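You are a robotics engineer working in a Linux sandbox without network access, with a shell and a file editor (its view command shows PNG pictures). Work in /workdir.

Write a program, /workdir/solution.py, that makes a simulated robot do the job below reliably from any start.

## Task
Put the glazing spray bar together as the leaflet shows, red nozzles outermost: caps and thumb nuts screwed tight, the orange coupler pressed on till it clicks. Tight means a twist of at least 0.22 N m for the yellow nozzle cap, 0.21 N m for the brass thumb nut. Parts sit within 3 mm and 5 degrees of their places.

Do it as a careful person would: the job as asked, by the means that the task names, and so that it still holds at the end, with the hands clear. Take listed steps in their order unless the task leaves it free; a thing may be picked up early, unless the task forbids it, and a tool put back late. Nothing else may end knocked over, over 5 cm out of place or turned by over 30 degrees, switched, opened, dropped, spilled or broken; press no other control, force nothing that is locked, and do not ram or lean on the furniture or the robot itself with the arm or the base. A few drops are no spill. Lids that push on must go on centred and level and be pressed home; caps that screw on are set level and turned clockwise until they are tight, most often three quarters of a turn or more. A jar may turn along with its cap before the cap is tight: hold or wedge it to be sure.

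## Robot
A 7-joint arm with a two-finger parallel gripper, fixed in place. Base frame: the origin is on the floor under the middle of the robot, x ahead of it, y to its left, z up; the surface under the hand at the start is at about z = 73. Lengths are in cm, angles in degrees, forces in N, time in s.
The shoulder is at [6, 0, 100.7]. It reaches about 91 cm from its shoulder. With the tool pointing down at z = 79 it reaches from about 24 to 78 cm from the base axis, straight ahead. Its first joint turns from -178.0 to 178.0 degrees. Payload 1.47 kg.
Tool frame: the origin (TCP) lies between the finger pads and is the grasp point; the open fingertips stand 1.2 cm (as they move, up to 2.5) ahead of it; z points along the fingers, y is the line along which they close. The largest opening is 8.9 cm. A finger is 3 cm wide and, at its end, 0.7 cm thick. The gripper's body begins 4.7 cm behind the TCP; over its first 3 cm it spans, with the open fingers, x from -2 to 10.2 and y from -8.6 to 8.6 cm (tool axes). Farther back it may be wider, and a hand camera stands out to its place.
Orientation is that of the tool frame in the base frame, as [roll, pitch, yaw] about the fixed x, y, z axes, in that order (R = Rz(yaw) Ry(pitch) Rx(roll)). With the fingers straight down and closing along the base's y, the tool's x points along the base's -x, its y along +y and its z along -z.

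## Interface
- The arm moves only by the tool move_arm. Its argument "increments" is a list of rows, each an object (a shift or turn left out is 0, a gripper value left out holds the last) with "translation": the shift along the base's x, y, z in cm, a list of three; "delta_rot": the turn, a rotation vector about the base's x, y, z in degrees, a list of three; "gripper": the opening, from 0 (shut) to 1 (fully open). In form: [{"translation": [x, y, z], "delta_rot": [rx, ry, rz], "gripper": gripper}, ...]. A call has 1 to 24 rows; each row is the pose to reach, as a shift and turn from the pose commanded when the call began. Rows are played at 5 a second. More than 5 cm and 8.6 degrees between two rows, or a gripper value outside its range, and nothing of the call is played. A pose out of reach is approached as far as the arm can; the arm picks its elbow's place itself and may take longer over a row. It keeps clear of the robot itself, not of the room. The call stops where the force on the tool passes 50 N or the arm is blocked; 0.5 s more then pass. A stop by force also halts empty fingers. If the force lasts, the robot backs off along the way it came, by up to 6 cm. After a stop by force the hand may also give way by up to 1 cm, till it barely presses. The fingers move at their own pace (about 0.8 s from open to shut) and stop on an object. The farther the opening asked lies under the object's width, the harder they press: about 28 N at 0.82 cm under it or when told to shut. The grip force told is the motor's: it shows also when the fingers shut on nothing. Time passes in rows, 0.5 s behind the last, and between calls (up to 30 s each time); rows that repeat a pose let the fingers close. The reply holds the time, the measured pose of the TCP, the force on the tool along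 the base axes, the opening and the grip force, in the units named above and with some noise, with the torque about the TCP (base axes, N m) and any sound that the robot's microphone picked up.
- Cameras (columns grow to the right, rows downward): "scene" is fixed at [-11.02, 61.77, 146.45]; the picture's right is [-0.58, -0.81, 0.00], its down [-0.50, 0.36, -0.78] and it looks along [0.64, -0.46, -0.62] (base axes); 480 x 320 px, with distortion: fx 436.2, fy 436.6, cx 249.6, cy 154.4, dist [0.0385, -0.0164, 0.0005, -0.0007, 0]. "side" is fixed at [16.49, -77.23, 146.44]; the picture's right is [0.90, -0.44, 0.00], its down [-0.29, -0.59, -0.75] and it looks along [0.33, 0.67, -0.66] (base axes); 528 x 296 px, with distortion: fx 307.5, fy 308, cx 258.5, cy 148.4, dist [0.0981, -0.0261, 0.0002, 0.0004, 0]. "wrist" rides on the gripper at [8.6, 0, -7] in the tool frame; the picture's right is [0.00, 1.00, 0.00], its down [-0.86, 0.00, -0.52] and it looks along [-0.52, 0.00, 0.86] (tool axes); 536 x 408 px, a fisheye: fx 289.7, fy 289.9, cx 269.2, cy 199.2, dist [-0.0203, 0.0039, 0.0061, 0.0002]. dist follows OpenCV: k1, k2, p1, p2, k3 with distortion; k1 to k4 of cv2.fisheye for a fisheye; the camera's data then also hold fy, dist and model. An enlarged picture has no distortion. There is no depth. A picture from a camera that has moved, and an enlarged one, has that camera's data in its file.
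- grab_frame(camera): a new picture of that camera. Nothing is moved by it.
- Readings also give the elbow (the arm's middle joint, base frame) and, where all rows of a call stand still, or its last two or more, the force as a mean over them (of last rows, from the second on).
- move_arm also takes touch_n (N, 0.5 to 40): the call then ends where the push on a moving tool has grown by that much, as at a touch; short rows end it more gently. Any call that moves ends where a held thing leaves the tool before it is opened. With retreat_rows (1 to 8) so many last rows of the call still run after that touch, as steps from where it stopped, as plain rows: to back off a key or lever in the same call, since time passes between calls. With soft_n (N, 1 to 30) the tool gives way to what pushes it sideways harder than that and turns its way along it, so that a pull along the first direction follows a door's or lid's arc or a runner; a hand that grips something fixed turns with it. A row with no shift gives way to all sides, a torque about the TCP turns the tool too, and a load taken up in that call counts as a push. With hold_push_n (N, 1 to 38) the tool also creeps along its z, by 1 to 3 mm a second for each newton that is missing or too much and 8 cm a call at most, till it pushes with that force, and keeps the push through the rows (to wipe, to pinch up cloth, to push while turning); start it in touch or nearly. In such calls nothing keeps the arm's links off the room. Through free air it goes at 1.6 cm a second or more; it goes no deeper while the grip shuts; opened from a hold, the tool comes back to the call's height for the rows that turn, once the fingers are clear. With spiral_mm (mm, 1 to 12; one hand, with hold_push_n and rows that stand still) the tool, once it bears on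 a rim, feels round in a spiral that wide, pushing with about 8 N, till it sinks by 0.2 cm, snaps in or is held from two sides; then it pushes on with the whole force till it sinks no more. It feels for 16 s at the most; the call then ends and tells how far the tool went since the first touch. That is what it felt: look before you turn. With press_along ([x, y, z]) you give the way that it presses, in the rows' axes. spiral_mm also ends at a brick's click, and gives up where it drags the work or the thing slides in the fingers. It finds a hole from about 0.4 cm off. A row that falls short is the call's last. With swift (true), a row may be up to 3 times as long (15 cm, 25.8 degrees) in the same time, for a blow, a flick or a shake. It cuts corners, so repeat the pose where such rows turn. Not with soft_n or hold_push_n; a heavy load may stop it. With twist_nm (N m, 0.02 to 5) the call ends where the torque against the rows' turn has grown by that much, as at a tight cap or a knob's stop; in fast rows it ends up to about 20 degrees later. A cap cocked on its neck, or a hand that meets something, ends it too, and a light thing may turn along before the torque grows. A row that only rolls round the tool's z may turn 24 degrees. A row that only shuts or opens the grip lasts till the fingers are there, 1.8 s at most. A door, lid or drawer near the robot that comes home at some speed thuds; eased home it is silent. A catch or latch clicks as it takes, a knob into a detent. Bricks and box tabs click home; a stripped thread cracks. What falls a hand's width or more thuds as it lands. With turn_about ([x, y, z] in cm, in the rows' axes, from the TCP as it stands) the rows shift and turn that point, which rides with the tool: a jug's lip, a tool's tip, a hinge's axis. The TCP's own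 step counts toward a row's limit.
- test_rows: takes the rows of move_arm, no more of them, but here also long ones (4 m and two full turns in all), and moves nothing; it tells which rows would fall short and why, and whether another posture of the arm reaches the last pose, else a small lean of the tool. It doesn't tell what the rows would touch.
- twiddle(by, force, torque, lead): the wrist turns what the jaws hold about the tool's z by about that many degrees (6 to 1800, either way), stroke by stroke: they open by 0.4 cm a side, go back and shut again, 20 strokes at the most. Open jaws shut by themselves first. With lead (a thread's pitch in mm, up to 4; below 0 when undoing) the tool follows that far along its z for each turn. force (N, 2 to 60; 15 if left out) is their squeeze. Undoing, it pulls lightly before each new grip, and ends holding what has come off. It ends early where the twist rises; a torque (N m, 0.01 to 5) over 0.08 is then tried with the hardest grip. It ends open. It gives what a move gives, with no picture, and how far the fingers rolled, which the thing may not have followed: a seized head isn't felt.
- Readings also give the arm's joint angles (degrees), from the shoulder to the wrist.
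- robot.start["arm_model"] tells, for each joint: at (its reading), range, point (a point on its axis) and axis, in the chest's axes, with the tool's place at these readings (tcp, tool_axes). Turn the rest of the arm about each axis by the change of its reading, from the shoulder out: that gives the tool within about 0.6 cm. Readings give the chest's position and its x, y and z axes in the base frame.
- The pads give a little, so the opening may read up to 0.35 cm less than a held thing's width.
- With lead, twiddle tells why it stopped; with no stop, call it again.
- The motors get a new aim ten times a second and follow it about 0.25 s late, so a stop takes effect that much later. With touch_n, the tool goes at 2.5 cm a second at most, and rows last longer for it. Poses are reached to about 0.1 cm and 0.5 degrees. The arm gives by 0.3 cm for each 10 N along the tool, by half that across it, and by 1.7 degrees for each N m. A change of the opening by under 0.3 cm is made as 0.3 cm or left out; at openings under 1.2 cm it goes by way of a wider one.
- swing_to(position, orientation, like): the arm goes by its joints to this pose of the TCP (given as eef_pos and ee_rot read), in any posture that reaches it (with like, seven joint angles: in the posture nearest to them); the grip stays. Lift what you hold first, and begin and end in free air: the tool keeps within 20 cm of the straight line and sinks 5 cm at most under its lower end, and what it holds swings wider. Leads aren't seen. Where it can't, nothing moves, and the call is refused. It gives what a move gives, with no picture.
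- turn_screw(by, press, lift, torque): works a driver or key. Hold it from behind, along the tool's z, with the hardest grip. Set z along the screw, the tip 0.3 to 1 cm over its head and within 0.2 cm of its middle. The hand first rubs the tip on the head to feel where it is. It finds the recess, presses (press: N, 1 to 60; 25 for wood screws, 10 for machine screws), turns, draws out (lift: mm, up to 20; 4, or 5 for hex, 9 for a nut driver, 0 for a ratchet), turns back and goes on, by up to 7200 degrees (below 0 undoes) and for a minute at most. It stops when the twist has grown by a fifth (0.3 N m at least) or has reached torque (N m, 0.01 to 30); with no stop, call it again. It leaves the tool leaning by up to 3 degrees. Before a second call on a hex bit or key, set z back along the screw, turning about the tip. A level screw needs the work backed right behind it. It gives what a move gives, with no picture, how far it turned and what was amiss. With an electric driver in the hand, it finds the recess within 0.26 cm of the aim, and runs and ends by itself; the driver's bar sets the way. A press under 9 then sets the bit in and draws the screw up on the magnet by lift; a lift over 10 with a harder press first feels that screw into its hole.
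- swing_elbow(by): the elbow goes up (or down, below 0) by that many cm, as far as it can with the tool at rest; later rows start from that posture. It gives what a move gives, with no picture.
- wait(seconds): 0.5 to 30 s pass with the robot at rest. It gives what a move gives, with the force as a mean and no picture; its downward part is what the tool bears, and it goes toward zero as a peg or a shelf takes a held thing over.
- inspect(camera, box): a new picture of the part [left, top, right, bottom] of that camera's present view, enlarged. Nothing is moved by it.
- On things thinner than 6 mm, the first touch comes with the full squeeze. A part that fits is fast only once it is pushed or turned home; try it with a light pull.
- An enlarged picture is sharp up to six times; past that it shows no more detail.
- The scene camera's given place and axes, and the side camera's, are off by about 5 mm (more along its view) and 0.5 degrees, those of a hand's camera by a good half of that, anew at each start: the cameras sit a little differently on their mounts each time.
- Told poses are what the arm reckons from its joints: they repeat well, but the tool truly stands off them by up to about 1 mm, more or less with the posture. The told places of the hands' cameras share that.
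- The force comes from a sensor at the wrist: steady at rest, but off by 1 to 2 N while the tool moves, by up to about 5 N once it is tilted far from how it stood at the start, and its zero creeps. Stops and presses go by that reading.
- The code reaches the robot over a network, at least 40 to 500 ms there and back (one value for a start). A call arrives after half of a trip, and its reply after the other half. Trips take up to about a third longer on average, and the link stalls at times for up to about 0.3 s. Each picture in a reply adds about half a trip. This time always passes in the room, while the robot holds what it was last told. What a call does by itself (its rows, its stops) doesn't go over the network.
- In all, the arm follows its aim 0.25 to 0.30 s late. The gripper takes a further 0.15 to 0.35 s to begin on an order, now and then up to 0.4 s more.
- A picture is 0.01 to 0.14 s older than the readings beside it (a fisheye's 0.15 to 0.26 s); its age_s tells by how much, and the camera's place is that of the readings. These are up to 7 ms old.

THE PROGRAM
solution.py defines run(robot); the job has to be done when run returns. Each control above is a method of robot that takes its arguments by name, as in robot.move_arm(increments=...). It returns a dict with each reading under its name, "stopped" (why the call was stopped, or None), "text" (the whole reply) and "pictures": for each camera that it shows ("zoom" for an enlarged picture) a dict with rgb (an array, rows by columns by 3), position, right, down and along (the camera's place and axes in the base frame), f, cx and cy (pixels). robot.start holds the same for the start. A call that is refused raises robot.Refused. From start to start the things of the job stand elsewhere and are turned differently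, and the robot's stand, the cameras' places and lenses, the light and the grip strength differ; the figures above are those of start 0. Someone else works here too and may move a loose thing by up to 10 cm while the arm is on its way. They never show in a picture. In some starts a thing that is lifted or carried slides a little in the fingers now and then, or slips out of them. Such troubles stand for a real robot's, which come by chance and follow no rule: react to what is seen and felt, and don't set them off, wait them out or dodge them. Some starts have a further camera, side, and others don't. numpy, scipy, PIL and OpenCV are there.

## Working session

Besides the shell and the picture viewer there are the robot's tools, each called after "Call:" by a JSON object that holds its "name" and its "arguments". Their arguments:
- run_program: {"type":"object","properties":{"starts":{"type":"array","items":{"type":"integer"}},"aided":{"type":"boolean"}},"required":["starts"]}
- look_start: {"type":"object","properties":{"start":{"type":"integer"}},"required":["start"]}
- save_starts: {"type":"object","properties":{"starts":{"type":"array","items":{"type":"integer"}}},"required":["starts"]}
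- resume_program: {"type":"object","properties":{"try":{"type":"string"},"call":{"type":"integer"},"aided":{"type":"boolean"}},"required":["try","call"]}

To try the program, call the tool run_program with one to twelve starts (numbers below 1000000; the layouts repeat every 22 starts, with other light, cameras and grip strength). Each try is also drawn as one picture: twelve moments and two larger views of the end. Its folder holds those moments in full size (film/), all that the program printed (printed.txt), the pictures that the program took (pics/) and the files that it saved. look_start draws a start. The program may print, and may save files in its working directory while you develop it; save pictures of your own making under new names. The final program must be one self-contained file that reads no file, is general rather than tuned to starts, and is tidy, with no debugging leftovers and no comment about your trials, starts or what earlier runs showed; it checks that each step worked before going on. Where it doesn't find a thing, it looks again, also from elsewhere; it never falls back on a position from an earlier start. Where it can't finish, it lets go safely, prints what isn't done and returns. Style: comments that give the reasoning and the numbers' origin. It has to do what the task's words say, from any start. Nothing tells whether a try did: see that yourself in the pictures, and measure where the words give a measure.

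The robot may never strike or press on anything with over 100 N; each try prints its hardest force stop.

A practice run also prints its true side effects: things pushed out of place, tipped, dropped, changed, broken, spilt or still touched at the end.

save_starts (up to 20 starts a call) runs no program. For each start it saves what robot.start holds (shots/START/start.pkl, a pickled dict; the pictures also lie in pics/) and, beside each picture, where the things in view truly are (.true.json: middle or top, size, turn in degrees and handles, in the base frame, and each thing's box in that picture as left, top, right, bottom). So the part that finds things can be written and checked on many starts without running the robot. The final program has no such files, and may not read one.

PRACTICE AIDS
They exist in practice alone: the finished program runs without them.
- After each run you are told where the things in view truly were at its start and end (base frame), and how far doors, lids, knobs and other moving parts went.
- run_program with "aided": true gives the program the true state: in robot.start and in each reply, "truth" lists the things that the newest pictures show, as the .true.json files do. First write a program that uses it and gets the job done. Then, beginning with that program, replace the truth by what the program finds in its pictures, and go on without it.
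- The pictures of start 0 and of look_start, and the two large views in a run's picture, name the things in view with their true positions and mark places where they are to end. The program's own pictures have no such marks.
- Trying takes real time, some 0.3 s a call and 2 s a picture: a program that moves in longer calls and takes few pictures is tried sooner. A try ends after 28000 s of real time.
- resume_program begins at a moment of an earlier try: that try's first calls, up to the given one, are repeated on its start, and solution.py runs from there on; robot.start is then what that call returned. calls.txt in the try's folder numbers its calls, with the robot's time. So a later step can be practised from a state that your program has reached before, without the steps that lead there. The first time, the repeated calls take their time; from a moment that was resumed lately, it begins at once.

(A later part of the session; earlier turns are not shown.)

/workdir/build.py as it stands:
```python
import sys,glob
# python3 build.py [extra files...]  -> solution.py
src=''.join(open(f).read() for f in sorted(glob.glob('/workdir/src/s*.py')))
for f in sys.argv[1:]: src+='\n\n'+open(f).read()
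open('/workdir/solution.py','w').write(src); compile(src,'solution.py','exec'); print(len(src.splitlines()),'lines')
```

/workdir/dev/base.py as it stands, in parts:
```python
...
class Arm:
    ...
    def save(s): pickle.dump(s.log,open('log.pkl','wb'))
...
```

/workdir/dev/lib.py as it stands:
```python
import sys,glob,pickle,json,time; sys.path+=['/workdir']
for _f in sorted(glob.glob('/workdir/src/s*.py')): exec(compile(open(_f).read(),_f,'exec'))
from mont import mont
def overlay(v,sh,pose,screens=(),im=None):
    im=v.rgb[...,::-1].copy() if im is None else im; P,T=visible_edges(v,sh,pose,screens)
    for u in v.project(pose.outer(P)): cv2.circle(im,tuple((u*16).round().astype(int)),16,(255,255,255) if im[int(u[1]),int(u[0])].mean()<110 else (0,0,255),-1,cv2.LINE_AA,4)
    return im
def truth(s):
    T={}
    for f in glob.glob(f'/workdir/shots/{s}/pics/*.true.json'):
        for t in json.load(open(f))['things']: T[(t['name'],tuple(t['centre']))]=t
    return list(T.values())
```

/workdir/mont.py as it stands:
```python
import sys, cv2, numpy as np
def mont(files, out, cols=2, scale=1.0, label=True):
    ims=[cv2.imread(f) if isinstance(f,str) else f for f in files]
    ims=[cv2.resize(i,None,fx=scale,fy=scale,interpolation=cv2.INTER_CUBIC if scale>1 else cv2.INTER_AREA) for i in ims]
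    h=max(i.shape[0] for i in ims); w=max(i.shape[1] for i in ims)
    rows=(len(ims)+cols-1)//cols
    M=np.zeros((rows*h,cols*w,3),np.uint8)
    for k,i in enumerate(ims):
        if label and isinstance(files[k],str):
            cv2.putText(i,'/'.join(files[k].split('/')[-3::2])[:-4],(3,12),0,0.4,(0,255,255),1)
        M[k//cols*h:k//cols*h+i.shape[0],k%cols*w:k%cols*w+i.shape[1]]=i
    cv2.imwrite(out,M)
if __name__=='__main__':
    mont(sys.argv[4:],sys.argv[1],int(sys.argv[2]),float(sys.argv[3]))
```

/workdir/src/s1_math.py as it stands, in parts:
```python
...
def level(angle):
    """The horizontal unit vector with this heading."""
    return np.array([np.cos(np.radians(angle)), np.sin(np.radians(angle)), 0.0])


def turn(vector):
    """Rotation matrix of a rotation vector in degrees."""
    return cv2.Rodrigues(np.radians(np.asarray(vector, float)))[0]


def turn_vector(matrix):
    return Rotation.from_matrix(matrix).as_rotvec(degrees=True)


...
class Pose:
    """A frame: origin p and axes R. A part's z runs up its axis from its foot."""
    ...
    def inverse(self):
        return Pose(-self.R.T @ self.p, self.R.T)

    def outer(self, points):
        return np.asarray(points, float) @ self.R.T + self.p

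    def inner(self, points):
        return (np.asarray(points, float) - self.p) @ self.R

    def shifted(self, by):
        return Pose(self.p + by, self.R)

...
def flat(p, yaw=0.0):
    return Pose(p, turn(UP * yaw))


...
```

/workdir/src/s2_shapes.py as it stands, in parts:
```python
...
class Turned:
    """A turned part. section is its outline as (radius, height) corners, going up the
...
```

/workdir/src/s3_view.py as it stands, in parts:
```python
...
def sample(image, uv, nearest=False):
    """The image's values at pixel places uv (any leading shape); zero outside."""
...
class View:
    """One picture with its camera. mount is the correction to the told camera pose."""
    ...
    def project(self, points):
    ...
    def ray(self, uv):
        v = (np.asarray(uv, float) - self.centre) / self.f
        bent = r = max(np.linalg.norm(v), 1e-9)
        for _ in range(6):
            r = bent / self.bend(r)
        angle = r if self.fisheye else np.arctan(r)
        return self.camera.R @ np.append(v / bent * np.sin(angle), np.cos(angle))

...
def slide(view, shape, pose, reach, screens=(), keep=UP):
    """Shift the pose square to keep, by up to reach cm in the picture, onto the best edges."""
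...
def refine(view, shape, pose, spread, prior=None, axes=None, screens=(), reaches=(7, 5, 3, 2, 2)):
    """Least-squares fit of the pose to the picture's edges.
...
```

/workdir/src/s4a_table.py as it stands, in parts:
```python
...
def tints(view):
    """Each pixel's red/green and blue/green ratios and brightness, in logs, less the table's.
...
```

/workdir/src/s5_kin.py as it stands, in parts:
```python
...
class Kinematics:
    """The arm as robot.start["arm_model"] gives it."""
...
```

Call:
{"name": "run_program", "arguments": {"starts": [0,3,6,8], "aided": true}}

```text
start 0: the program ran to its end; ended at 98 s after 76 calls; force stops 0; side effects: none; picture: runs/006_start0/film.png
truly, at the start (base frame, cm): steel spray bar middle [57.9, -0.5, 76.8], turned -91.0 degrees; blue strainer middle [70.3, 36.4, 74.3], turned 7.0 degrees; red nozzle middle [71.6, 17.5, 74.0], turned -19.0 degrees; blue strainer middle [57.4, 19.9, 74.3], turned -125.0 degrees; green nozzle middle [38.3, 16.5, 74.2], turned 154.0 degrees; blue strainer middle [55.3, 52.4, 74.3], turned 43.0 degrees; green nozzle middle [46.9, -1.6, 74.2], turned 128.0 degrees; blue strainer middle [69.4, 9.6, 74.3], turned -125.0 degrees; red nozzle middle [64.9, 48.3, 74.0], turned -91.0 degrees; white filter middle [45.3, -10.6, 74.7], turned 99.0 degrees; filter cover middle [47.8, -24.8, 74.7], turned -84.0 degrees; yellow nozzle cap middle [45.8, 38.4, 74.4], turned -18.0 degrees; yellow nozzle cap middle [46.2, 7.3, 74.4], turned 161.0 degrees; yellow nozzle cap middle [47.1, 27.2, 74.4], turned 74.0 degrees; yellow nozzle cap middle [82.4, 18.1, 74.4], turned 37.0 degrees; brass thumb nut middle [58.8, -48.5, 73.9], turned -142.0 degrees
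truly, at the end (base frame, cm): steel spray bar middle [57.9, -0.5, 76.8], turned -91.0 degrees; blue strainer middle [70.3, 36.4, 74.3], turned 7.0 degrees; red nozzle middle [71.6, 17.5, 74.0], turned -19.0 degrees; blue strainer middle [57.4, 19.9, 74.3], turned -125.0 degrees; green nozzle middle [38.3, 16.5, 74.2], turned 154.0 degrees; blue strainer middle [55.3, 52.4, 74.3], turned 43.0 degrees; green nozzle middle [46.9, -1.6, 74.2], turned 128.0 degrees; blue strainer middle [69.4, 9.6, 74.3], turned -125.0 degrees; red nozzle middle [64.9, 48.3, 74.0], turned -91.0 degrees; white filter middle [45.3, -10.6, 74.7], turned 99.0 degrees; filter cover middle [47.8, -24.8, 74.7], turned -84.0 degrees; yellow nozzle cap middle [45.8, 38.4, 74.4], turned -18.0 degrees; yellow nozzle cap middle [46.2, 7.3, 74.4], turned 161.0 degrees; yellow nozzle cap middle [47.1, 27.2, 74.4], turned 74.0 degrees; yellow nozzle cap middle [82.4, 18.1, 74.4], turned 37.0 degrees; brass thumb nut middle [58.8, -48.5, 73.9], turned -142.0 degrees

start 3: the program ran to its end; ended at 88 s after 76 calls; force stops 0; side effects: none; picture: runs/006_start3/film.png
truly, at the start (base frame, cm): steel spray bar middle [37.7, 38.7, 76.8], turned -45.0 degrees; blue strainer middle [4.3, 59.7, 74.3], turned -139.0 degrees; red nozzle middle [-3.6, 68.7, 74.0], turned 107.0 degrees; blue strainer middle [29.2, 70.7, 74.3], turned -100.0 degrees; green nozzle middle [25.0, 73.7, 74.2], turned -96.0 degrees; blue strainer middle [55.8, 39.3, 74.3], turned -77.0 degrees; green nozzle middle [4.4, 50.8, 74.2], turned 96.0 degrees; blue strainer middle [13.2, 35.8, 74.3], turned 18.0 degrees; red nozzle middle [6.7, 54.1, 74.0], turned -30.0 degrees; white filter middle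 [58.4, 30.6, 74.7], turned -16.0 degrees; filter cover middle [47.0, 14.1, 74.7], turned -23.0 degrees; yellow nozzle cap middle [1.5, 63.9, 74.4], turned -136.0 degrees; yellow nozzle cap middle [14.6, 45.4, 74.4], turned 34.0 degrees; yellow nozzle cap middle [16.7, 79.9, 74.4], turned 7.0 degrees; yellow nozzle cap middle [21.6, 26.6, 74.4], turned -96.0 degrees; brass thumb nut middle [69.5, 26.7, 73.9], turned 77.0 degrees
truly, at the end (base frame, cm): steel spray bar middle [37.7, 38.7, 76.8], turned -45.0 degrees; blue strainer middle [4.3, 59.7, 74.3], turned -139.0 degrees; red nozzle middle [-3.6, 68.7, 74.0], turned 107.0 degrees; blue strainer middle [29.2, 70.7, 74.3], turned -100.0 degrees; green nozzle middle [25.0, 73.7, 74.2], turned -96.0 degrees; blue strainer middle [55.8, 39.3, 74.3], turned -77.0 degrees; green nozzle middle [4.4, 50.8, 74.2], turned 96.0 degrees; blue strainer middle [13.2, 35.8, 74.3], turned 18.0 degrees; red nozzle middle [6.7, 54.1, 74.0], turned -30.0 degrees; white filter middle [58.4, 30.6, 74.7], turned -16.0 degrees; filter cover middle [47.0, 14.1, 74.7], turned -23.0 degrees; yellow nozzle cap middle [1.5, 63.9, 74.4], turned -136.0 degrees; yellow nozzle cap middle [14.6, 45.4, 74.4], turned 34.0 degrees; yellow nozzle cap middle [16.7, 79.9, 74.4], turned 7.0 degrees; yellow nozzle cap middle [21.6, 26.6, 74.4], turned -96.0 degrees; brass thumb nut middle [69.5, 26.7, 73.9], turned 77.0 degrees

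start 6: the program ran to its end; ended at 120 s after 76 calls; force stops 0; side effects: none; picture: runs/006_start6/film.png
truly, at the start (base frame, cm): steel spray bar middle [54.6, -2.1, 76.8], turned -92.0 degrees; blue strainer middle [53.0, 48.0, 74.3], turned 179.0 degrees; red nozzle middle [31.5, 38.5, 74.0], turned -123.0 degrees; blue strainer middle [42.2, 28.3, 74.3], turned 173.0 degrees; green nozzle middle [36.6, 35.3, 74.2], turned 12.0 degrees; blue strainer middle [66.0, 42.3, 74.3], turned -72.0 degrees; green nozzle middle [62.4, 20.5, 74.2], turned 55.0 degrees; blue strainer middle [69.8, 35.7, 74.3], turned -13.0 degrees; red nozzle middle [59.3, 38.1, 75.8], turned -171.0 degrees; white filter middle [57.4, -39.2, 74.7], turned -65.0 degrees; filter cover middle [73.3, -26.4, 74.7], turned -152.0 degrees; yellow nozzle cap middle [46.5, 38.7, 74.4], turned 113.0 degrees; yellow nozzle cap middle [47.6, 48.4, 74.4], turned -57.0 degrees; yellow nozzle cap middle [34.1, -2.3, 74.4], turned -53.0 degrees; yellow nozzle cap middle [35.6, 6.6, 74.4], turned 115.0 degrees; brass thumb nut middle [38.1, -11.1, 73.9], turned 91.0 degrees
truly, at the end (base frame, cm): steel spray bar middle [54.6, -2.1, 76.8], turned -92.0 degrees; blue strainer middle [53.0, 48.0, 74.3], turned 179.0 degrees; red nozzle middle [31.5, 38.5, 74.0], turned -123.0 degrees; blue strainer middle [42.2, 28.3, 74.3], turned 173.0 degrees; green nozzle middle [36.6, 35.3, 74.2], turned 12.0 degrees; blue strainer middle [66.0, 42.3, 74.3], turned -72.0 degrees; green nozzle middle [62.4, 20.5, 74.2], turned 55.0 degrees; blue strainer middle [69.8, 35.7, 74.3], turned -13.0 degrees; red nozzle middle [59.3, 38.1, 75.8], turned -171.0 degrees; white filter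 middle [57.4, -39.2, 74.7], turned -65.0 degrees; filter cover middle [73.3, -26.4, 74.7], turned -152.0 degrees; yellow nozzle cap middle [46.5, 38.7, 74.4], turned 113.0 degrees; yellow nozzle cap middle [47.6, 48.4, 74.4], turned -57.0 degrees; yellow nozzle cap middle [34.1, -2.3, 74.4], turned -53.0 degrees; yellow nozzle cap middle [35.6, 6.6, 74.4], turned 115.0 degrees; brass thumb nut middle [38.1, -11.1, 73.9], turned 91.0 degrees

start 8: the program ran to its end; ended at 88 s after 76 calls; force stops 0; side effects: none; picture: runs/006_start8/film.png
truly, at the start (base frame, cm): steel spray bar middle [50.4, 5.4, 76.8], turned -6.0 degrees; blue strainer middle [55.5, 17.8, 74.3], turned -60.0 degrees; red nozzle middle [59.2, 56.3, 74.0], turned 84.0 degrees; blue strainer middle [73.6, 36.4, 74.3], turned 101.0 degrees; green nozzle middle [36.6, 22.9, 74.2], turned -141.0 degrees; blue strainer middle [35.4, 34.0, 74.3], turned -128.0 degrees; green nozzle middle [39.4, 57.3, 74.2], turned 34.0 degrees; blue strainer middle [43.4, 35.7, 74.3], turned -7.0 degrees; red nozzle middle [33.5, 58.7, 74.0], turned -35.0 degrees; white filter middle [55.0, -22.5, 74.7], turned -73.0 degrees; filter cover middle [52.8, -11.2, 74.7], turned -69.0 degrees; yellow nozzle cap middle [43.5, 50.3, 74.4], turned 42.0 degrees; yellow nozzle cap middle [67.9, 33.3, 74.4], turned 32.0 degrees; yellow nozzle cap middle [60.3, 27.4, 74.4], turned -162.0 degrees; yellow nozzle cap middle [64.7, 18.5, 74.4], turned 127.0 degrees; brass thumb nut middle [58.8, -35.3, 73.9], turned -130.0 degrees
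truly, at the end (base frame, cm): steel spray bar middle [50.4, 5.4, 76.8], turned -6.0 degrees; blue strainer middle [55.5, 17.8, 74.3], turned -60.0 degrees; red nozzle middle [59.2, 56.3, 74.0], turned 84.0 degrees; blue strainer middle [73.6, 36.4, 74.3], turned 101.0 degrees; green nozzle middle [36.6, 22.9, 74.2], turned -141.0 degrees; blue strainer middle [35.4, 34.0, 74.3], turned -128.0 degrees; green nozzle middle [39.4, 57.3, 74.2], turned 34.0 degrees; blue strainer middle [43.4, 35.7, 74.3], turned -7.0 degrees; red nozzle middle [33.5, 58.7, 74.0], turned -35.0 degrees; white filter middle [55.0, -22.5, 74.7], turned -73.0 degrees; filter cover middle [52.8, -11.2, 74.7], turned -69.0 degrees; yellow nozzle cap middle [43.5, 50.3, 74.4], turned 42.0 degrees; yellow nozzle cap middle [67.9, 33.3, 74.4], turned 32.0 degrees; yellow nozzle cap middle [60.3, 27.4, 74.4], turned -162.0 degrees; yellow nozzle cap middle [64.7, 18.5, 74.4], turned 127.0 degrees; brass thumb nut middle [58.8, -35.3, 73.9], turned -130.0 degrees
```

```bash
cd /workdir
cat > dev/t1.py <<'E'
import sys; sys.path+=['/workdir/dev']
from lib import *
x_='x'
RS=Turned([(2.3,-0.0,x_),(2.3,0.001,x_),(2.102,0.002),(1.898,0.002),(1.613,0.002),(1.613,0,x_)])
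for s in (0,3,6,8):
    L=pickle.load(open(f'runs/006_start{s}/log.pkl','rb')); bar=[t for t in truth(s) if 'bar' in t['name']][0]; ring=np.array(bar['centre'])+14.1*level(bar['yaw']); ring[2]=79.1
    O=[]
    for p in L:
        if p['tag']!='ring': continue
        v=View(p); q=slide(v,RS,Pose(ring),1.)[0]; q,sc=refine(v,RS,q,[1,1,1,.3,.3,0],reaches=(7,5,3,3,2,2)); O.append((v.told,v.told.inner(q.p),sc))
    def solve(idx,scale=False):
        def res(x):
            m=Pose(x[:3],turn(x[3:6])); return np.r_[np.ravel([(O[i][0]*m).outer(O[i][1]*(1+x[9]/100))-x[6:9] for i in idx])/.04,x[:3]/.3,x[3:6]/.3,x[9]/(10 if scale else 1e-3)]
        r=least_squares(res,np.r_[np.zeros(6),ring,0]); print(s,r.x.round(2),(r.fun[:-7].std()*.04).round(3)); return r
    print([round(o[2],2) for o in O]); r=solve(range(len(O)),True); print((r.fun[:-7]*.04).reshape(-1,3).round(2).T); r=solve(range(len(O))); np.save(f'tmp/he{s}_6.npy',r.x)
    q=np.array([Pose(p['r']['eef_pos'],Rotation.from_euler('xyz',p['r']['ee_rot'],degrees=True).as_matrix()).inner(p['position']) for p in L if p['tag']!='hand']); print('told mount',q.mean(0).round(3),q.std(0).round(3))
L=pickle.load(open(f'runs/006_start0/log.pkl','rb')); ims=[p['rgb'][...,::-1].copy() for p in L if p['tag']=='survey'][:8:2]
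for s in (0,):
  for p in pickle.load(open(f'runs/006_start{s}/log.pkl','rb')):
    if p['tag']=='hand':
        v=View(p); T=Pose(p['r']['eef_pos'],Rotation.from_euler('xyz',p['r']['ee_rot'],degrees=True).as_matrix()); e=T.inner(v.camera.p); print(e.round(1),p['r']['grip_width'])
        g=np.arange(-13,13,.05); A,Z=np.meshgrid(g,np.arange(-20,5,.05)); P=np.dstack([0*A,A,Z]) if abs(e[0])>abs(e[1]) else np.dstack([A,0*A,Z])
        im=sample(v.rgb,v.project(T.outer(P)))[...,::-1].copy(); im=cv2.convertScaleAbs(im,alpha=1.6,beta=10); im[::40,::4]=(0,0,255); im[::4,20::40]=(0,0,255); im[400,::2]=(0,255,255); im[::2,260]=(0,255,255); ims.append(im)
mont(ims,'tmp/a.png',4,.8)
E
python3 dev/t1.py
```

```text
[0.88, 0.85, 0.9, 0.92, 0.96, 0.69, 0.93, 0.91, 0.95, 0.92, 0.91, 0.95]
0 [ 7.000e-02 -0.000e+00  8.000e-02  6.000e-02 -1.100e-01  1.500e-01
  5.769e+01 -1.472e+01  7.912e+01  1.600e+00] 0.018
[[-0.03  0.01 -0.   -0.02  0.01  0.03 -0.01 -0.03  0.01  0.04 -0.02  0.02]
 [ 0.01  0.01  0.02  0.01 -0.02 -0.04 -0.   -0.   -0.02  0.04 -0.   -0.  ]
 [ 0.   -0.02 -0.    0.   -0.   -0.04  0.02  0.01  0.01 -0.02  0.02  0.  ]]
0 [ 8.000e-02  5.000e-02  3.100e-01  8.000e-02 -1.200e-01  1.600e-01
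  5.767e+01 -1.472e+01  7.920e+01  0.000e+00] 0.078
told mount [ 8.628  0.027 -6.904] [0.045 0.045 0.015]
[0.79, 0.77, 0.81, 0.82, 0.88, 0.59, 0.86, 0.86, 0.94, 0.85, 0.83, 0.88]
3 [ 1.300e-01  1.100e-01 -6.000e-02  4.000e-02  6.000e-02  2.300e-01
  4.770e+01  2.861e+01  7.911e+01  1.720e+00] 0.015
[[ 0.   -0.01 -0.   -0.01  0.02  0.01 -0.02 -0.    0.02 -0.01 -0.    0.  ]
 [-0.    0.    0.02  0.01 -0.01  0.01 -0.02  0.02 -0.02  0.01 -0.01 -0.01]
 [ 0.   -0.01  0.01  0.01 -0.04 -0.02  0.01  0.02 -0.01 -0.    0.05 -0.01]]
3 [1.300e-01 1.600e-01 1.900e-01 5.000e-02 5.000e-02 2.400e-01 4.768e+01
 2.860e+01 7.920e+01 0.000e+00] 0.083
told mount [ 8.643 -0.033 -6.904] [0.032 0.053 0.022]
[0.83, 0.83, 0.86, 0.87, 0.9, 0.7, 0.88, 0.87, 0.94, 0.88, 0.85, 0.94]
6 [-9.000e-02  1.300e-01 -5.300e-01  1.600e-01  0.000e+00 -6.000e-02
  5.410e+01 -1.627e+01  7.922e+01  1.690e+00] 0.023
[[-0.01  0.02 -0.    0.    0.03 -0.03 -0.03  0.    0.01  0.03  0.   -0.02]
 [ 0.01 -0.   -0.01 -0.   -0.    0.06 -0.01 -0.    0.02 -0.03 -0.02 -0.01]
 [-0.   -0.02 -0.01  0.01 -0.01  0.07  0.01  0.02 -0.02 -0.03  0.   -0.03]]
6 [-8.000e-02  1.800e-01 -2.900e-01  1.800e-01 -1.000e-02 -5.000e-02
  5.408e+01 -1.627e+01  7.931e+01  0.000e+00] 0.084
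told mount [ 8.637e+00  6.000e-03 -6.935e+00] [0.031 0.02  0.014]
[0.83, 0.85, 0.84, 0.83, 0.92, 0.9, 0.7, 0.9, 0.95, 0.92, 0.83, 0.89]
8 [-2.100e-01  0.000e+00 -1.500e-01  1.700e-01  7.000e-02  2.600e-01
  6.465e+01  3.960e+00  7.928e+01  1.610e+00] 0.016
[[-0.03 -0.   -0.01 -0.02  0.    0.    0.   -0.01  0.02  0.03  0.01 -0.01]
 [ 0.   -0.01 -0.01 -0.01  0.01  0.03 -0.02  0.   -0.01  0.03  0.01 -0.02]
 [ 0.03  0.01 -0.01  0.02 -0.01 -0.02 -0.01  0.03 -0.02 -0.01 -0.01 -0.  ]]
8 [-2.200e-01  5.000e-02  8.000e-02  1.900e-01  8.000e-02  2.500e-01
  6.463e+01  3.970e+00  7.936e+01  0.000e+00] 0.078
told mount [ 8.611e+00  5.000e-03 -6.935e+00] [0.034 0.022 0.013]
[ 91.9   0.  -49.8] 8.88
[ 91.9   0.  -49.8] 1.96
[ -0.2 -91.7 -50. ] 1.96
```

View /workdir/tmp/a.png

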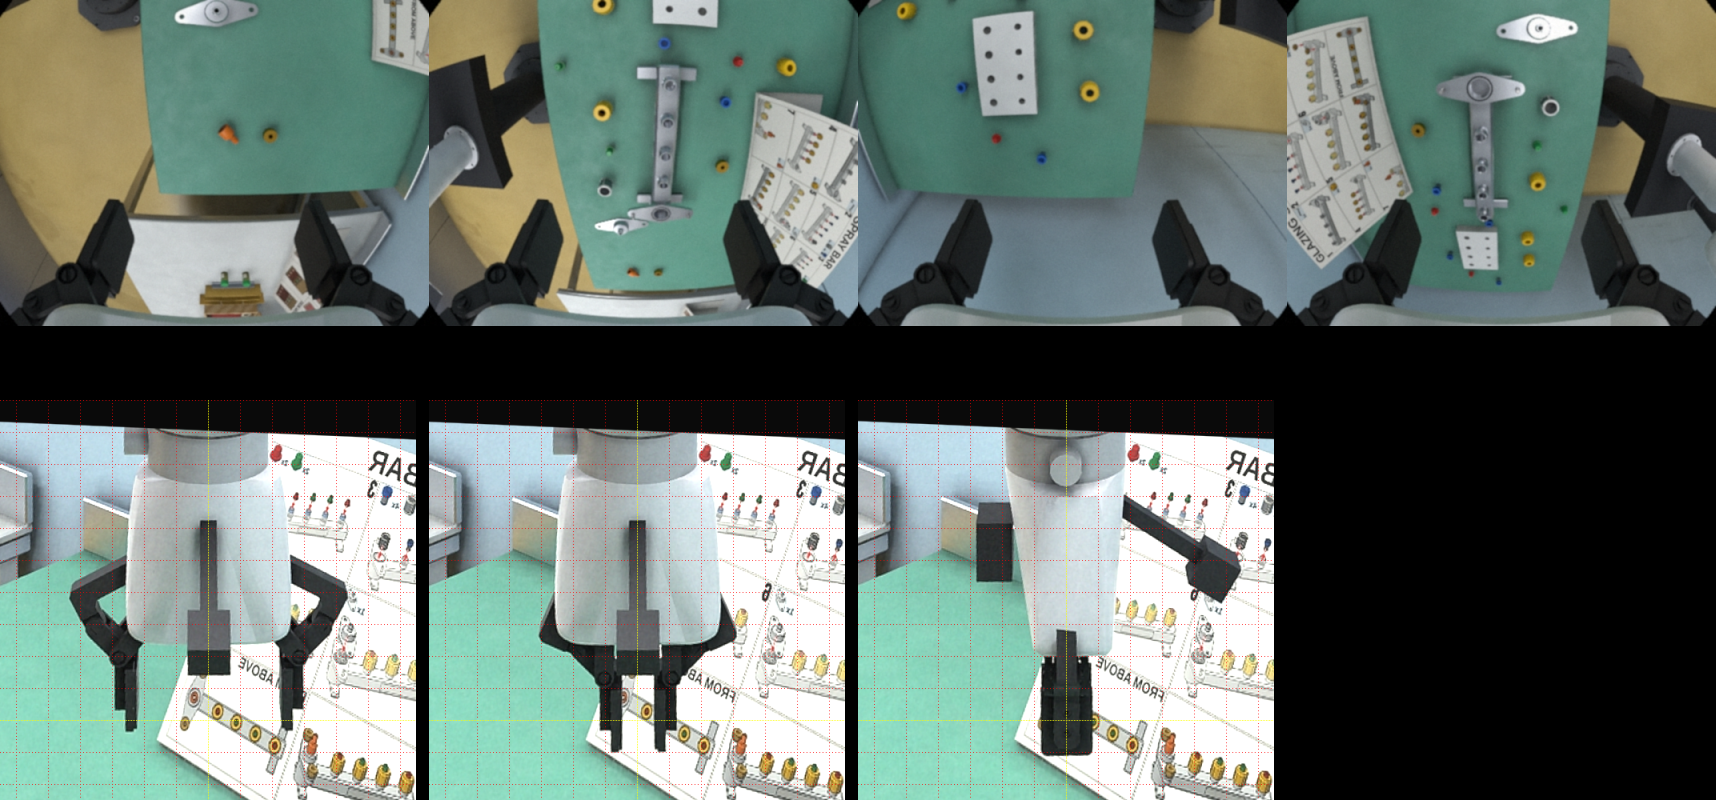

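```bash
cd /workdir
cat > dev/t2.py <<'E'
import sys; sys.path+=['/workdir/dev']
from lib import *
L=pickle.load(open(f'runs/006_start0/log.pkl','rb')); K=Kinematics(pickle.load(open(f'runs/006_start0/start.pkl','rb')))
M0=np.array([[0,1,0],[-.856,0,-.517],[-.517,0,.856]]).T; M0=Rotation.from_matrix(M0).as_matrix()
for p in L[:20:2]:
    T=Pose(p['r']['eef_pos'],Rotation.from_euler('xyz',p['r']['ee_rot'],degrees=True).as_matrix()); m=T.inverse()*View(p).told
    print(m.p.round(3),turn_vector(m.R@M0.T).round(2),(T.R@(m.p-[8.63,0,-6.92])).round(3),p['r']['ee_rot'])
x=np.load('tmp/he0_6.npy'); M=Pose([.07,0,.08],turn([.06,-.11,.15]))
V=[View(p,M) for p in L if p['tag']=='survey']
def rect(v,F,xs,ys,k=14):
    X,Y=np.meshgrid(np.arange(*xs,1/k),np.arange(*ys,1/k)); im=sample(v.rgb,v.project(F.outer(np.dstack([X,Y,0*X]))))[...,::-1].copy()
    for t in range(xs[0],xs[1]):
        if t%2==0: im[::5,(t-xs[0])*k]=(0,255,255) if t==0 else (0,0,255)
    for t in range(ys[0],ys[1]):
        if t%2==0: im[(t-ys[0])*k,::5]=(0,255,255) if t==0 else (0,0,255)
    return im
# level of flat tops by agreement between views
def best(F,xs,ys,hs,vs):
    X,Y=np.meshgrid(np.arange(*xs,.15),np.arange(*ys,.15)); out=[]
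    for h in hs:
        I=[sample(tints(v)[...,0],v.project(F.outer(np.dstack([X,Y,0*X+h])))) for v in vs]; out.append(np.std(I,0).mean())
    return hs[np.argmin(out)]
B=flat([57.69,-14.72,73],89.2)
print('bar top',best(B,(24,34),(-1,1),np.arange(2,7,.1),[V[2],V[3],V[5],V[6]][:0]+[V[2],V[5]]))
print('block',best(flat([59,32,73]),(-4,4),(-8,8),np.arange(0,4,.1),[V[3],V[4],V[2]]))
ims=[rect(V[6],B.shifted([0,0,6.1]),(-6,12),(-9,9)),rect(V[2],B.shifted([0,0,4.4]),(16,34),(-9,9)),rect(V[2],B.shifted([0,0,.8]),(16,34),(-9,9)),rect(V[1],B.shifted([0,0,.8]),(-6,12),(-9,9)),rect(V[3],flat([59,32,74.8]),(-9,9),(-12,12))]
mont(ims,'tmp/a.png',5,1.2)
st=pickle.load(open('shots/0/start.pkl','rb'))
mont([st['pictures'][k]['rgb'][:200,150:450,::-1].copy() for k in ('scene','side')]+[V[i].rgb[...,::-1].copy() for i in (1,6)],'tmp/b.png',2,1.5)
E
python3 dev/t2.py
```

```text
[ 8.666  0.065 -6.89 ] [ 0.12 -0.09 -0.02] [ 0.065  0.036 -0.03 ] [180.0, 0.2, 90.1]
[ 8.68   0.032 -6.9  ] [ 0.09 -0.11 -0.02] [ 0.032  0.05  -0.02 ] [179.9, 0.0, 90.0]
[ 8.578 -0.052 -6.915] [-0.1   0.08 -0.05] [ 0.052  0.052 -0.005] [-179.9, 0.1, -90.0]
[ 8.59 -0.03 -6.89] [-0.09  0.04 -0.06] [ 0.03  0.04 -0.03] [-180.0, 0.0, -90.0]
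[ 8.598  0.067 -6.895] [ 0.09  0.1  -0.08] [ 0.021  0.072 -0.025] [-180.0, 0.1, -170.8]
[ 8.658  0.027 -6.885] [ 0.07 -0.13 -0.02] [ 0.03   0.025 -0.035] [-179.9, 0.1, 84.1]
[ 8.638  0.059 -6.91 ] [ 0.16  0.   -0.06] [ 0.033  0.05  -0.01 ] [180.0, 0.0, 139.1]
[ 8.617  0.051 -6.92 ] [ 0.15  0.02 -0.08] [0.043 0.03  0.   ] [180.0, 0.0, 139.1]
[ 8.621  0.074 -6.92 ] [ 0.08 -0.01 -0.02] [0.055 0.05  0.   ] [-179.9, 0.0, 139.1]
[ 8.637  0.018 -6.894] [ 0.11 -0.07 -0.02] [ 0.022  0.011 -0.02 ] [-180.0, -24.9, 74.2]
bar top 4.3000000000000025
block 0.0
```

View /workdir/tmp/a.png

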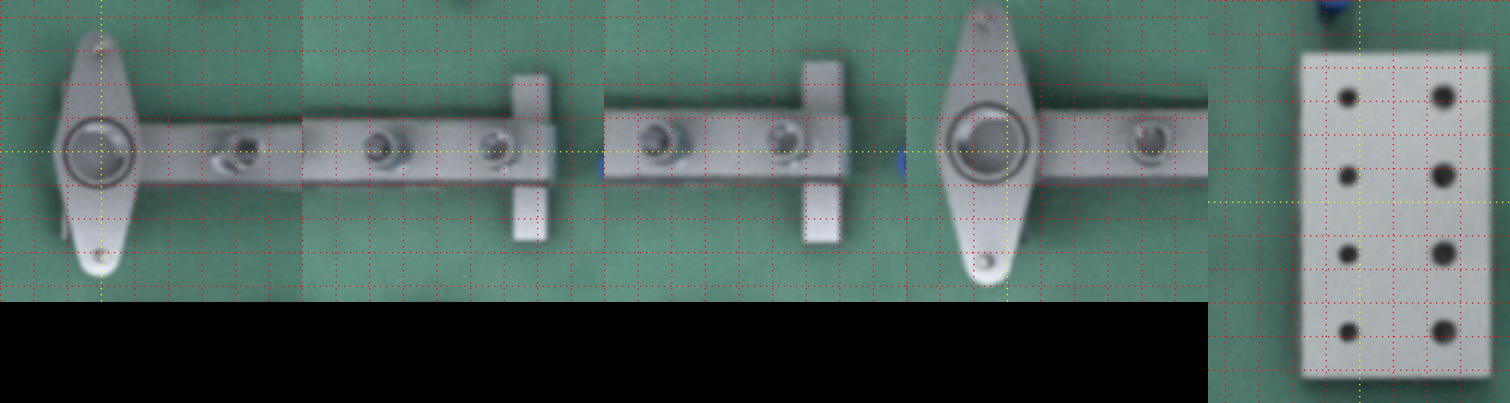

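```bash
cd /workdir
cat > dev/t3.py <<'E'
import sys; sys.path+=['/workdir/dev']
from lib import *
import itertools
def quads(v):
    t=tints(v); m=((t[...,0]>.28)&(t[...,1]<.16)&(t[...,1]>-.12)&(t[...,2]>-.1)).astype('u1'); m=cv2.morphologyEx(m,cv2.MORPH_CLOSE,np.ones((3,3),'u1'))
    out=[]
    for c in cv2.findContours(m,cv2.RETR_EXTERNAL,cv2.CHAIN_APPROX_NONE)[0]:
        if cv2.contourArea(c)>300: out+=list(cv2.approxPolyDP(c,3,True)[:,0].astype(float))
    return out
def tri(rays):
    A=sum(np.eye(3)-np.outer(d,d) for c,d in rays); X=np.linalg.solve(A,sum((np.eye(3)-np.outer(d,d))@c for c,d in rays)); return X,max(np.linalg.norm(np.cross(X-c,d)) for c,d in rays)
for s in (0,1,4,5,6,8):
    st=pickle.load(open(f'shots/{s}/start.pkl','rb')); a,b=View(st['pictures']['scene']),View(st['pictures']['side']); out=[]
    for u in quads(a):
        for w in quads(b):
            X,e=tri([(a.camera.p,a.ray(u)),(b.camera.p,b.ray(w))])
            if e<.5 and 55<X[0]<105 and abs(X[1])<35 and (72<X[2]<74.5 or 92<X[2]<110): out.append(X.round(1).tolist())
    print(s,out)
for s,M in ((0,Pose([.07,0,.08],turn([.06,-.11,.15]))),(6,Pose([-.09,.13,-.53],turn([.16,0,-.06])))):
    V=[View(p,M) for p in pickle.load(open(f'runs/006_start{s}/log.pkl','rb')) if p['tag']=='survey']
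    Q=[quads(v) for v in V]; found=[]
    for i,j in itertools.combinations(range(8),2):
        if np.linalg.norm(V[i].camera.p-V[j].camera.p)<15: continue
        for u in Q[i]:
            for w in Q[j]:
                R=[(V[i].camera.p,V[i].ray(u)),(V[j].camera.p,V[j].ray(w))]; X,e=tri(R)
                if e<.3 and 45<X[0]<105 and abs(X[1])<50 and 72<X[2]<110:
                    for k in range(8):
                        if k in(i,j) or not Q[k]: continue
                        d=np.linalg.norm(np.array(Q[k])-V[k].project(X),axis=1)
                        if d.min()<3: R.append((V[k].camera.p,V[k].ray(Q[k][d.argmin()])))
                    if len(R)>=3:
                        X=tri(R)[0]
                        if all(np.linalg.norm(X-f[:3])>1.5 for f in found): found.append(np.r_[X,len(R)])
    print(s,np.round(found,1).tolist())
E
python3 dev/t3.py
```

```text
0 [[56.1, 24.4, 73.9], [77.7, -3.3, 108.3], [91.2, 12.9, 100.0], [62.8, 25.1, 103.3], [62.8, 25.1, 103.3], [59.6, 25.2, 104.1], [62.0, 24.1, 103.0], [59.5, 26.7, 99.1], [60.4, 28.9, 98.2], [80.8, -30.2, 74.2]]
1 [[85.2, 15.5, 99.4], [71.4, -26.3, 73.2], [89.5, -26.4, 73.9], [85.9, -26.2, 99.6], [57.2, 3.2, 102.2], [64.0, 11.1, 96.9]]
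4 [[94.8, 30.9, 99.0], [79.3, -10.4, 73.0], [65.0, -27.2, 104.6], [70.0, -21.8, 106.0], [78.3, -28.1, 99.7], [78.4, -28.6, 99.1], [70.0, -22.2, 106.7], [94.1, -10.6, 99.2]]
5 [[79.3, 9.0, 100.9], [61.6, -29.8, 74.1], [81.6, 8.1, 99.7]]
6 [[62.1, 23.9, 73.4], [91.0, 30.6, 97.9], [76.3, 33.4, 72.3], [58.8, -23.8, 93.6], [60.8, -22.7, 92.0], [87.6, -3.2, 72.0], [81.9, -11.1, 98.4]]
8 [[59.1, -9.5, 73.1], [63.3, 5.9, 73.1], [75.0, -14.6, 72.9], [89.6, -14.8, 99.3]]
0 [[80.5, -30.4, 73.1, 4.0], [48.6, -27.4, 73.9, 4.0], [54.3, -25.3, 72.8, 5.0], [54.9, -23.9, 73.0, 4.0], [45.7, -40.4, 104.1, 3.0], [54.3, -12.4, 100.6, 3.0], [54.6, -4.7, 104.1, 3.0], [55.6, -2.5, 89.5, 4.0], [55.6, -2.3, 87.4, 3.0], [56.6, -12.0, 79.2, 3.0], [56.2, -12.8, 74.7, 3.0], [50.9, -13.6, 79.1, 3.0], [50.4, -14.8, 78.0, 3.0], [63.8, -15.2, 80.1, 3.0], [63.3, -13.5, 81.4, 3.0], [59.9, -13.0, 74.3, 3.0], [58.1, -2.1, 87.7, 3.0], [55.6, -2.1, 85.5, 3.0], [64.5, -15.6, 78.5, 3.0], [60.6, 0.5, 72.4, 3.0], [54.5, -24.0, 75.7, 3.0], [54.6, -8.6, 102.3, 3.0], [55.0, -9.1, 99.1, 3.0], [50.5, -15.2, 79.9, 3.0], [55.7, -11.6, 98.5, 3.0], [56.5, -9.4, 97.3, 3.0], [59.2, -12.3, 78.8, 3.0], [64.0, -13.7, 79.6, 3.0], [86.4, 12.8, 91.4, 3.0], [95.6, 15.3, 84.1, 3.0], [52.8, 13.2, 73.6, 4.0], [53.7, 17.2, 93.3, 3.0], [56.7, 14.0, 76.9, 4.0], [56.4, 14.1, 78.7, 4.0], [55.8, -7.6, 81.0, 3.0], [60.2, 13.5, 74.7, 3.0], [63.3, 14.9, 73.6, 4.0], [55.1, 22.8, 87.0, 3.0], [55.7, 23.4, 73.8, 5.0], [66.3, 23.6, 75.4, 4.0], [55.0, 5.2, 98.0, 3.0], [76.8, 11.3, 73.3, 4.0], [53.0, 15.3, 73.7, 3.0], [56.3, 13.1, 73.2, 3.0], [56.4, -9.0, 82.4, 3.0], [55.8, -6.8, 82.4, 3.0], [56.4, -9.5, 80.7, 3.0], [62.7, -15.9, 73.3, 3.0], [59.5, 14.2, 78.7, 3.0], [63.1, 13.0, 73.6, 4.0], [55.7, 42.3, 74.5, 3.0], [52.0, 34.6, 95.7, 3.0], [66.7, 42.3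, 74.5, 4.0], [59.6, 15.6, 77.6, 4.0], [56.7, 15.6, 77.5, 3.0], [56.2, 15.3, 74.1, 3.0], [56.7, 12.5, 76.5, 3.0], [55.6, 12.9, 83.0, 3.0], [56.1, 11.4, 81.4, 3.0], [56.2, 6.1, 76.0, 3.0], [55.1, 15.0, 92.1, 3.0], [55.7, 5.9, 84.2, 3.0], [82.4, -0.6, 90.1, 3.0], [87.0, 12.4, 90.0, 3.0], [60.1, 0.3, 88.3, 3.0], [56.0, 10.8, 79.1, 3.0], [55.9, 8.6, 78.7, 3.0], [55.8, -6.8, 78.6, 3.0], [57.1, 2.7, 85.6, 3.0], [58.8, -6.3, 79.0, 3.0], [59.2, -4.3, 77.0, 3.0], [57.3, -5.7, 78.0, 3.0], [57.8, -3.8, 76.2, 3.0], [58.0, 10.2, 81.7, 3.0], [67.0, 25.5, 73.4, 3.0], [57.5, 0.6, 90.9, 3.0], [60.7, 15.0, 73.7, 3.0], [57.1, 17.1, 73.4, 3.0], [56.6, 12.3, 78.3, 3.0], [56.7, 13.7, 71.8, 3.0], [55.6, 5.8, 86.7, 3.0], [55.7, 6.0, 81.0, 3.0], [55.4, -0.1, 86.8, 3.0], [50.0, -24.4, 102.9, 3.0], [52.0, -24.8, 102.6, 3.0]]
6 [[67.8, -9.1, 73.1, 3.0], [78.9, -11.6, 93.3, 3.0], [51.2, -0.8, 91.1, 3.0], [52.5, -11.0, 78.9, 3.0], [53.2, -14.2, 76.8, 3.0], [47.6, -15.0, 79.1, 3.0], [47.0, -16.6, 78.8, 4.0], [60.7, -17.6, 78.9, 4.0], [60.6, -16.4, 80.2, 4.0], [56.4, -14.9, 73.9, 3.0], [54.6, -5.9, 84.2, 3.0], [56.2, 1.2, 78.8, 3.0], [63.4, -0.5, 102.7, 3.0], [52.2, -0.0, 85.9, 3.0], [52.9, 1.1, 79.2, 3.0], [50.8, -6.2, 95.1, 3.0], [52.5, -11.5, 76.5, 3.0], [50.3, -9.6, 96.5, 3.0], [51.4, -12.8, 95.0, 3.0], [52.4, 0.5, 81.6, 3.0], [48.8, -5.3, 105.1, 3.0], [50.1, -5.5, 97.9, 3.0], [50.2, -8.0, 97.2, 3.0], [50.3, -8.5, 95.5, 3.0], [49.9, -10.5, 101.5, 3.0], [61.4, -17.4, 77.5, 3.0], [55.4, -13.8, 79.1, 3.0], [51.8, -5.6, 98.5, 3.0], [51.3, -5.5, 89.6, 3.0], [53.2, -12.2, 72.4, 3.0], [51.9, -13.8, 92.3, 3.0], [54.0, -18.8, 78.9, 3.0], [54.9, -11.0, 94.4, 3.0], [51.7, -10.3, 93.5, 3.0], [55.3, 0.9, 80.9, 3.0], [53.8, 4.6, 98.8, 3.0], [53.5, 11.9, 76.9, 3.0], [53.4, 7.4, 81.3, 3.0], [51.3, 9.0, 101.6, 3.0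], [55.2, -5.6, 80.1, 3.0], [57.1, -1.2, 74.9, 3.0], [57.8, 11.1, 73.4, 5.0], [56.6, 12.1, 77.3, 3.0], [76.7, 31.8, 73.0, 5.0], [61.1, 27.4, 96.0, 3.0], [71.3, 12.7, 75.3, 4.0], [58.7, 28.7, 85.2, 3.0], [49.9, 8.7, 103.5, 4.0], [50.1, 13.8, 73.1, 3.0], [50.1, 11.8, 73.3, 3.0], [51.6, 10.9, 88.8, 3.0], [49.2, 10.7, 103.1, 3.0], [49.6, 8.7, 100.8, 3.0], [51.5, 7.8, 100.1, 3.0], [56.6, 12.5, 78.8, 3.0], [55.9, 15.9, 89.0, 3.0], [60.5, 11.5, 73.3, 3.0], [60.6, 13.3, 73.2, 4.0], [48.2, 24.2, 108.8, 3.0], [52.5, 21.5, 73.0, 4.0], [63.2, 22.6, 74.6, 5.0], [50.3, -18.0, 98.1, 3.0], [52.4, -3.4, 89.3, 3.0], [52.3, -5.5, 90.7, 3.0], [53.7, 11.3, 73.7, 3.0], [50.8, 11.3, 101.5, 3.0], [53.2, 0.0, 87.1, 3.0], [54.0, -1.6, 85.0, 3.0], [55.2, 3.6, 83.0, 3.0], [54.5, -16.4, 75.8, 3.0], [52.7, -14.2, 74.9, 3.0], [58.5, -12.9, 76.4, 3.0], [56.5, -9.6, 74.6, 3.0], [47.5, 45.1, 98.9, 3.0], [51.2, 40.4, 74.4, 5.0], [50.8, 25.7, 81.4, 3.0], [61.9, 40.8, 74.8, 4.0], [57.4, 13.0, 75.4, 3.0], [57.0, 14.2, 76.9, 3.0], [54.1, 14.4, 76.9, 4.0], [51.4, 1.3, 86.7, 3.0], [52.7, 5.5, 84.9, 3.0], [52.8, 5.4, 82.6, 3.0], [56.4, 10.5, 78.4, 3.0], [57.1, 10.9, 75.9, 4.0], [52.0, -7.5, 98.9, 3.0], [53.6, -5.5, 96.3, 3.0], [52.3, -20.1, 92.5, 3.0], [50.7, -17.1, 93.9, 3.0], [48.6, -5.4, 96.2, 3.0], [55.3, 13.5, 78.8, 3.0], [56.8, 9.4, 74.4, 3.0], [55.3, 9.7, 74.4, 3.0], [53.7, 12.9, 78.0, 3.0], [53.0, -3.0, 84.0, 3.0], [52.3, 1.5, 85.2, 3.0], [55.1, 1.7, 85.9, 3.0], [53.7, 2.4, 85.5, 3.0], [53.9, 4.6, 84.6, 3.0], [54.1, 3.1, 79.6, 3.0], [55.3, 6.0, 81.0, 3.0], [54.2, 4.2, 78.5, 3.0], [55.8, 5.1, 79.6, 3.0], [56.6, 8.1, 77.3, 3.0], [53.9, 10.8, 79.1, 3.0], [54.8, 7.9, 76.1, 3.0], [55.4, 4.2, 72.7, 3.0], [56.3, 9.4, 76.4, 3.0], [56.8, 8.1, 75.8, 3.0], [52.7, -12.8, 77.9, 3.0], [58.1, 13.6, 73.3, 3.0], [54.1, 5.2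, 76.4, 3.0], [52.6, 4.1, 81.4, 3.0], [64.7, 1.0, 102.1, 3.0], [54.7, 0.4, 84.9, 3.0], [58.4, 15.2, 71.9, 3.0], [52.3, -17.0, 93.7, 3.0]]
```

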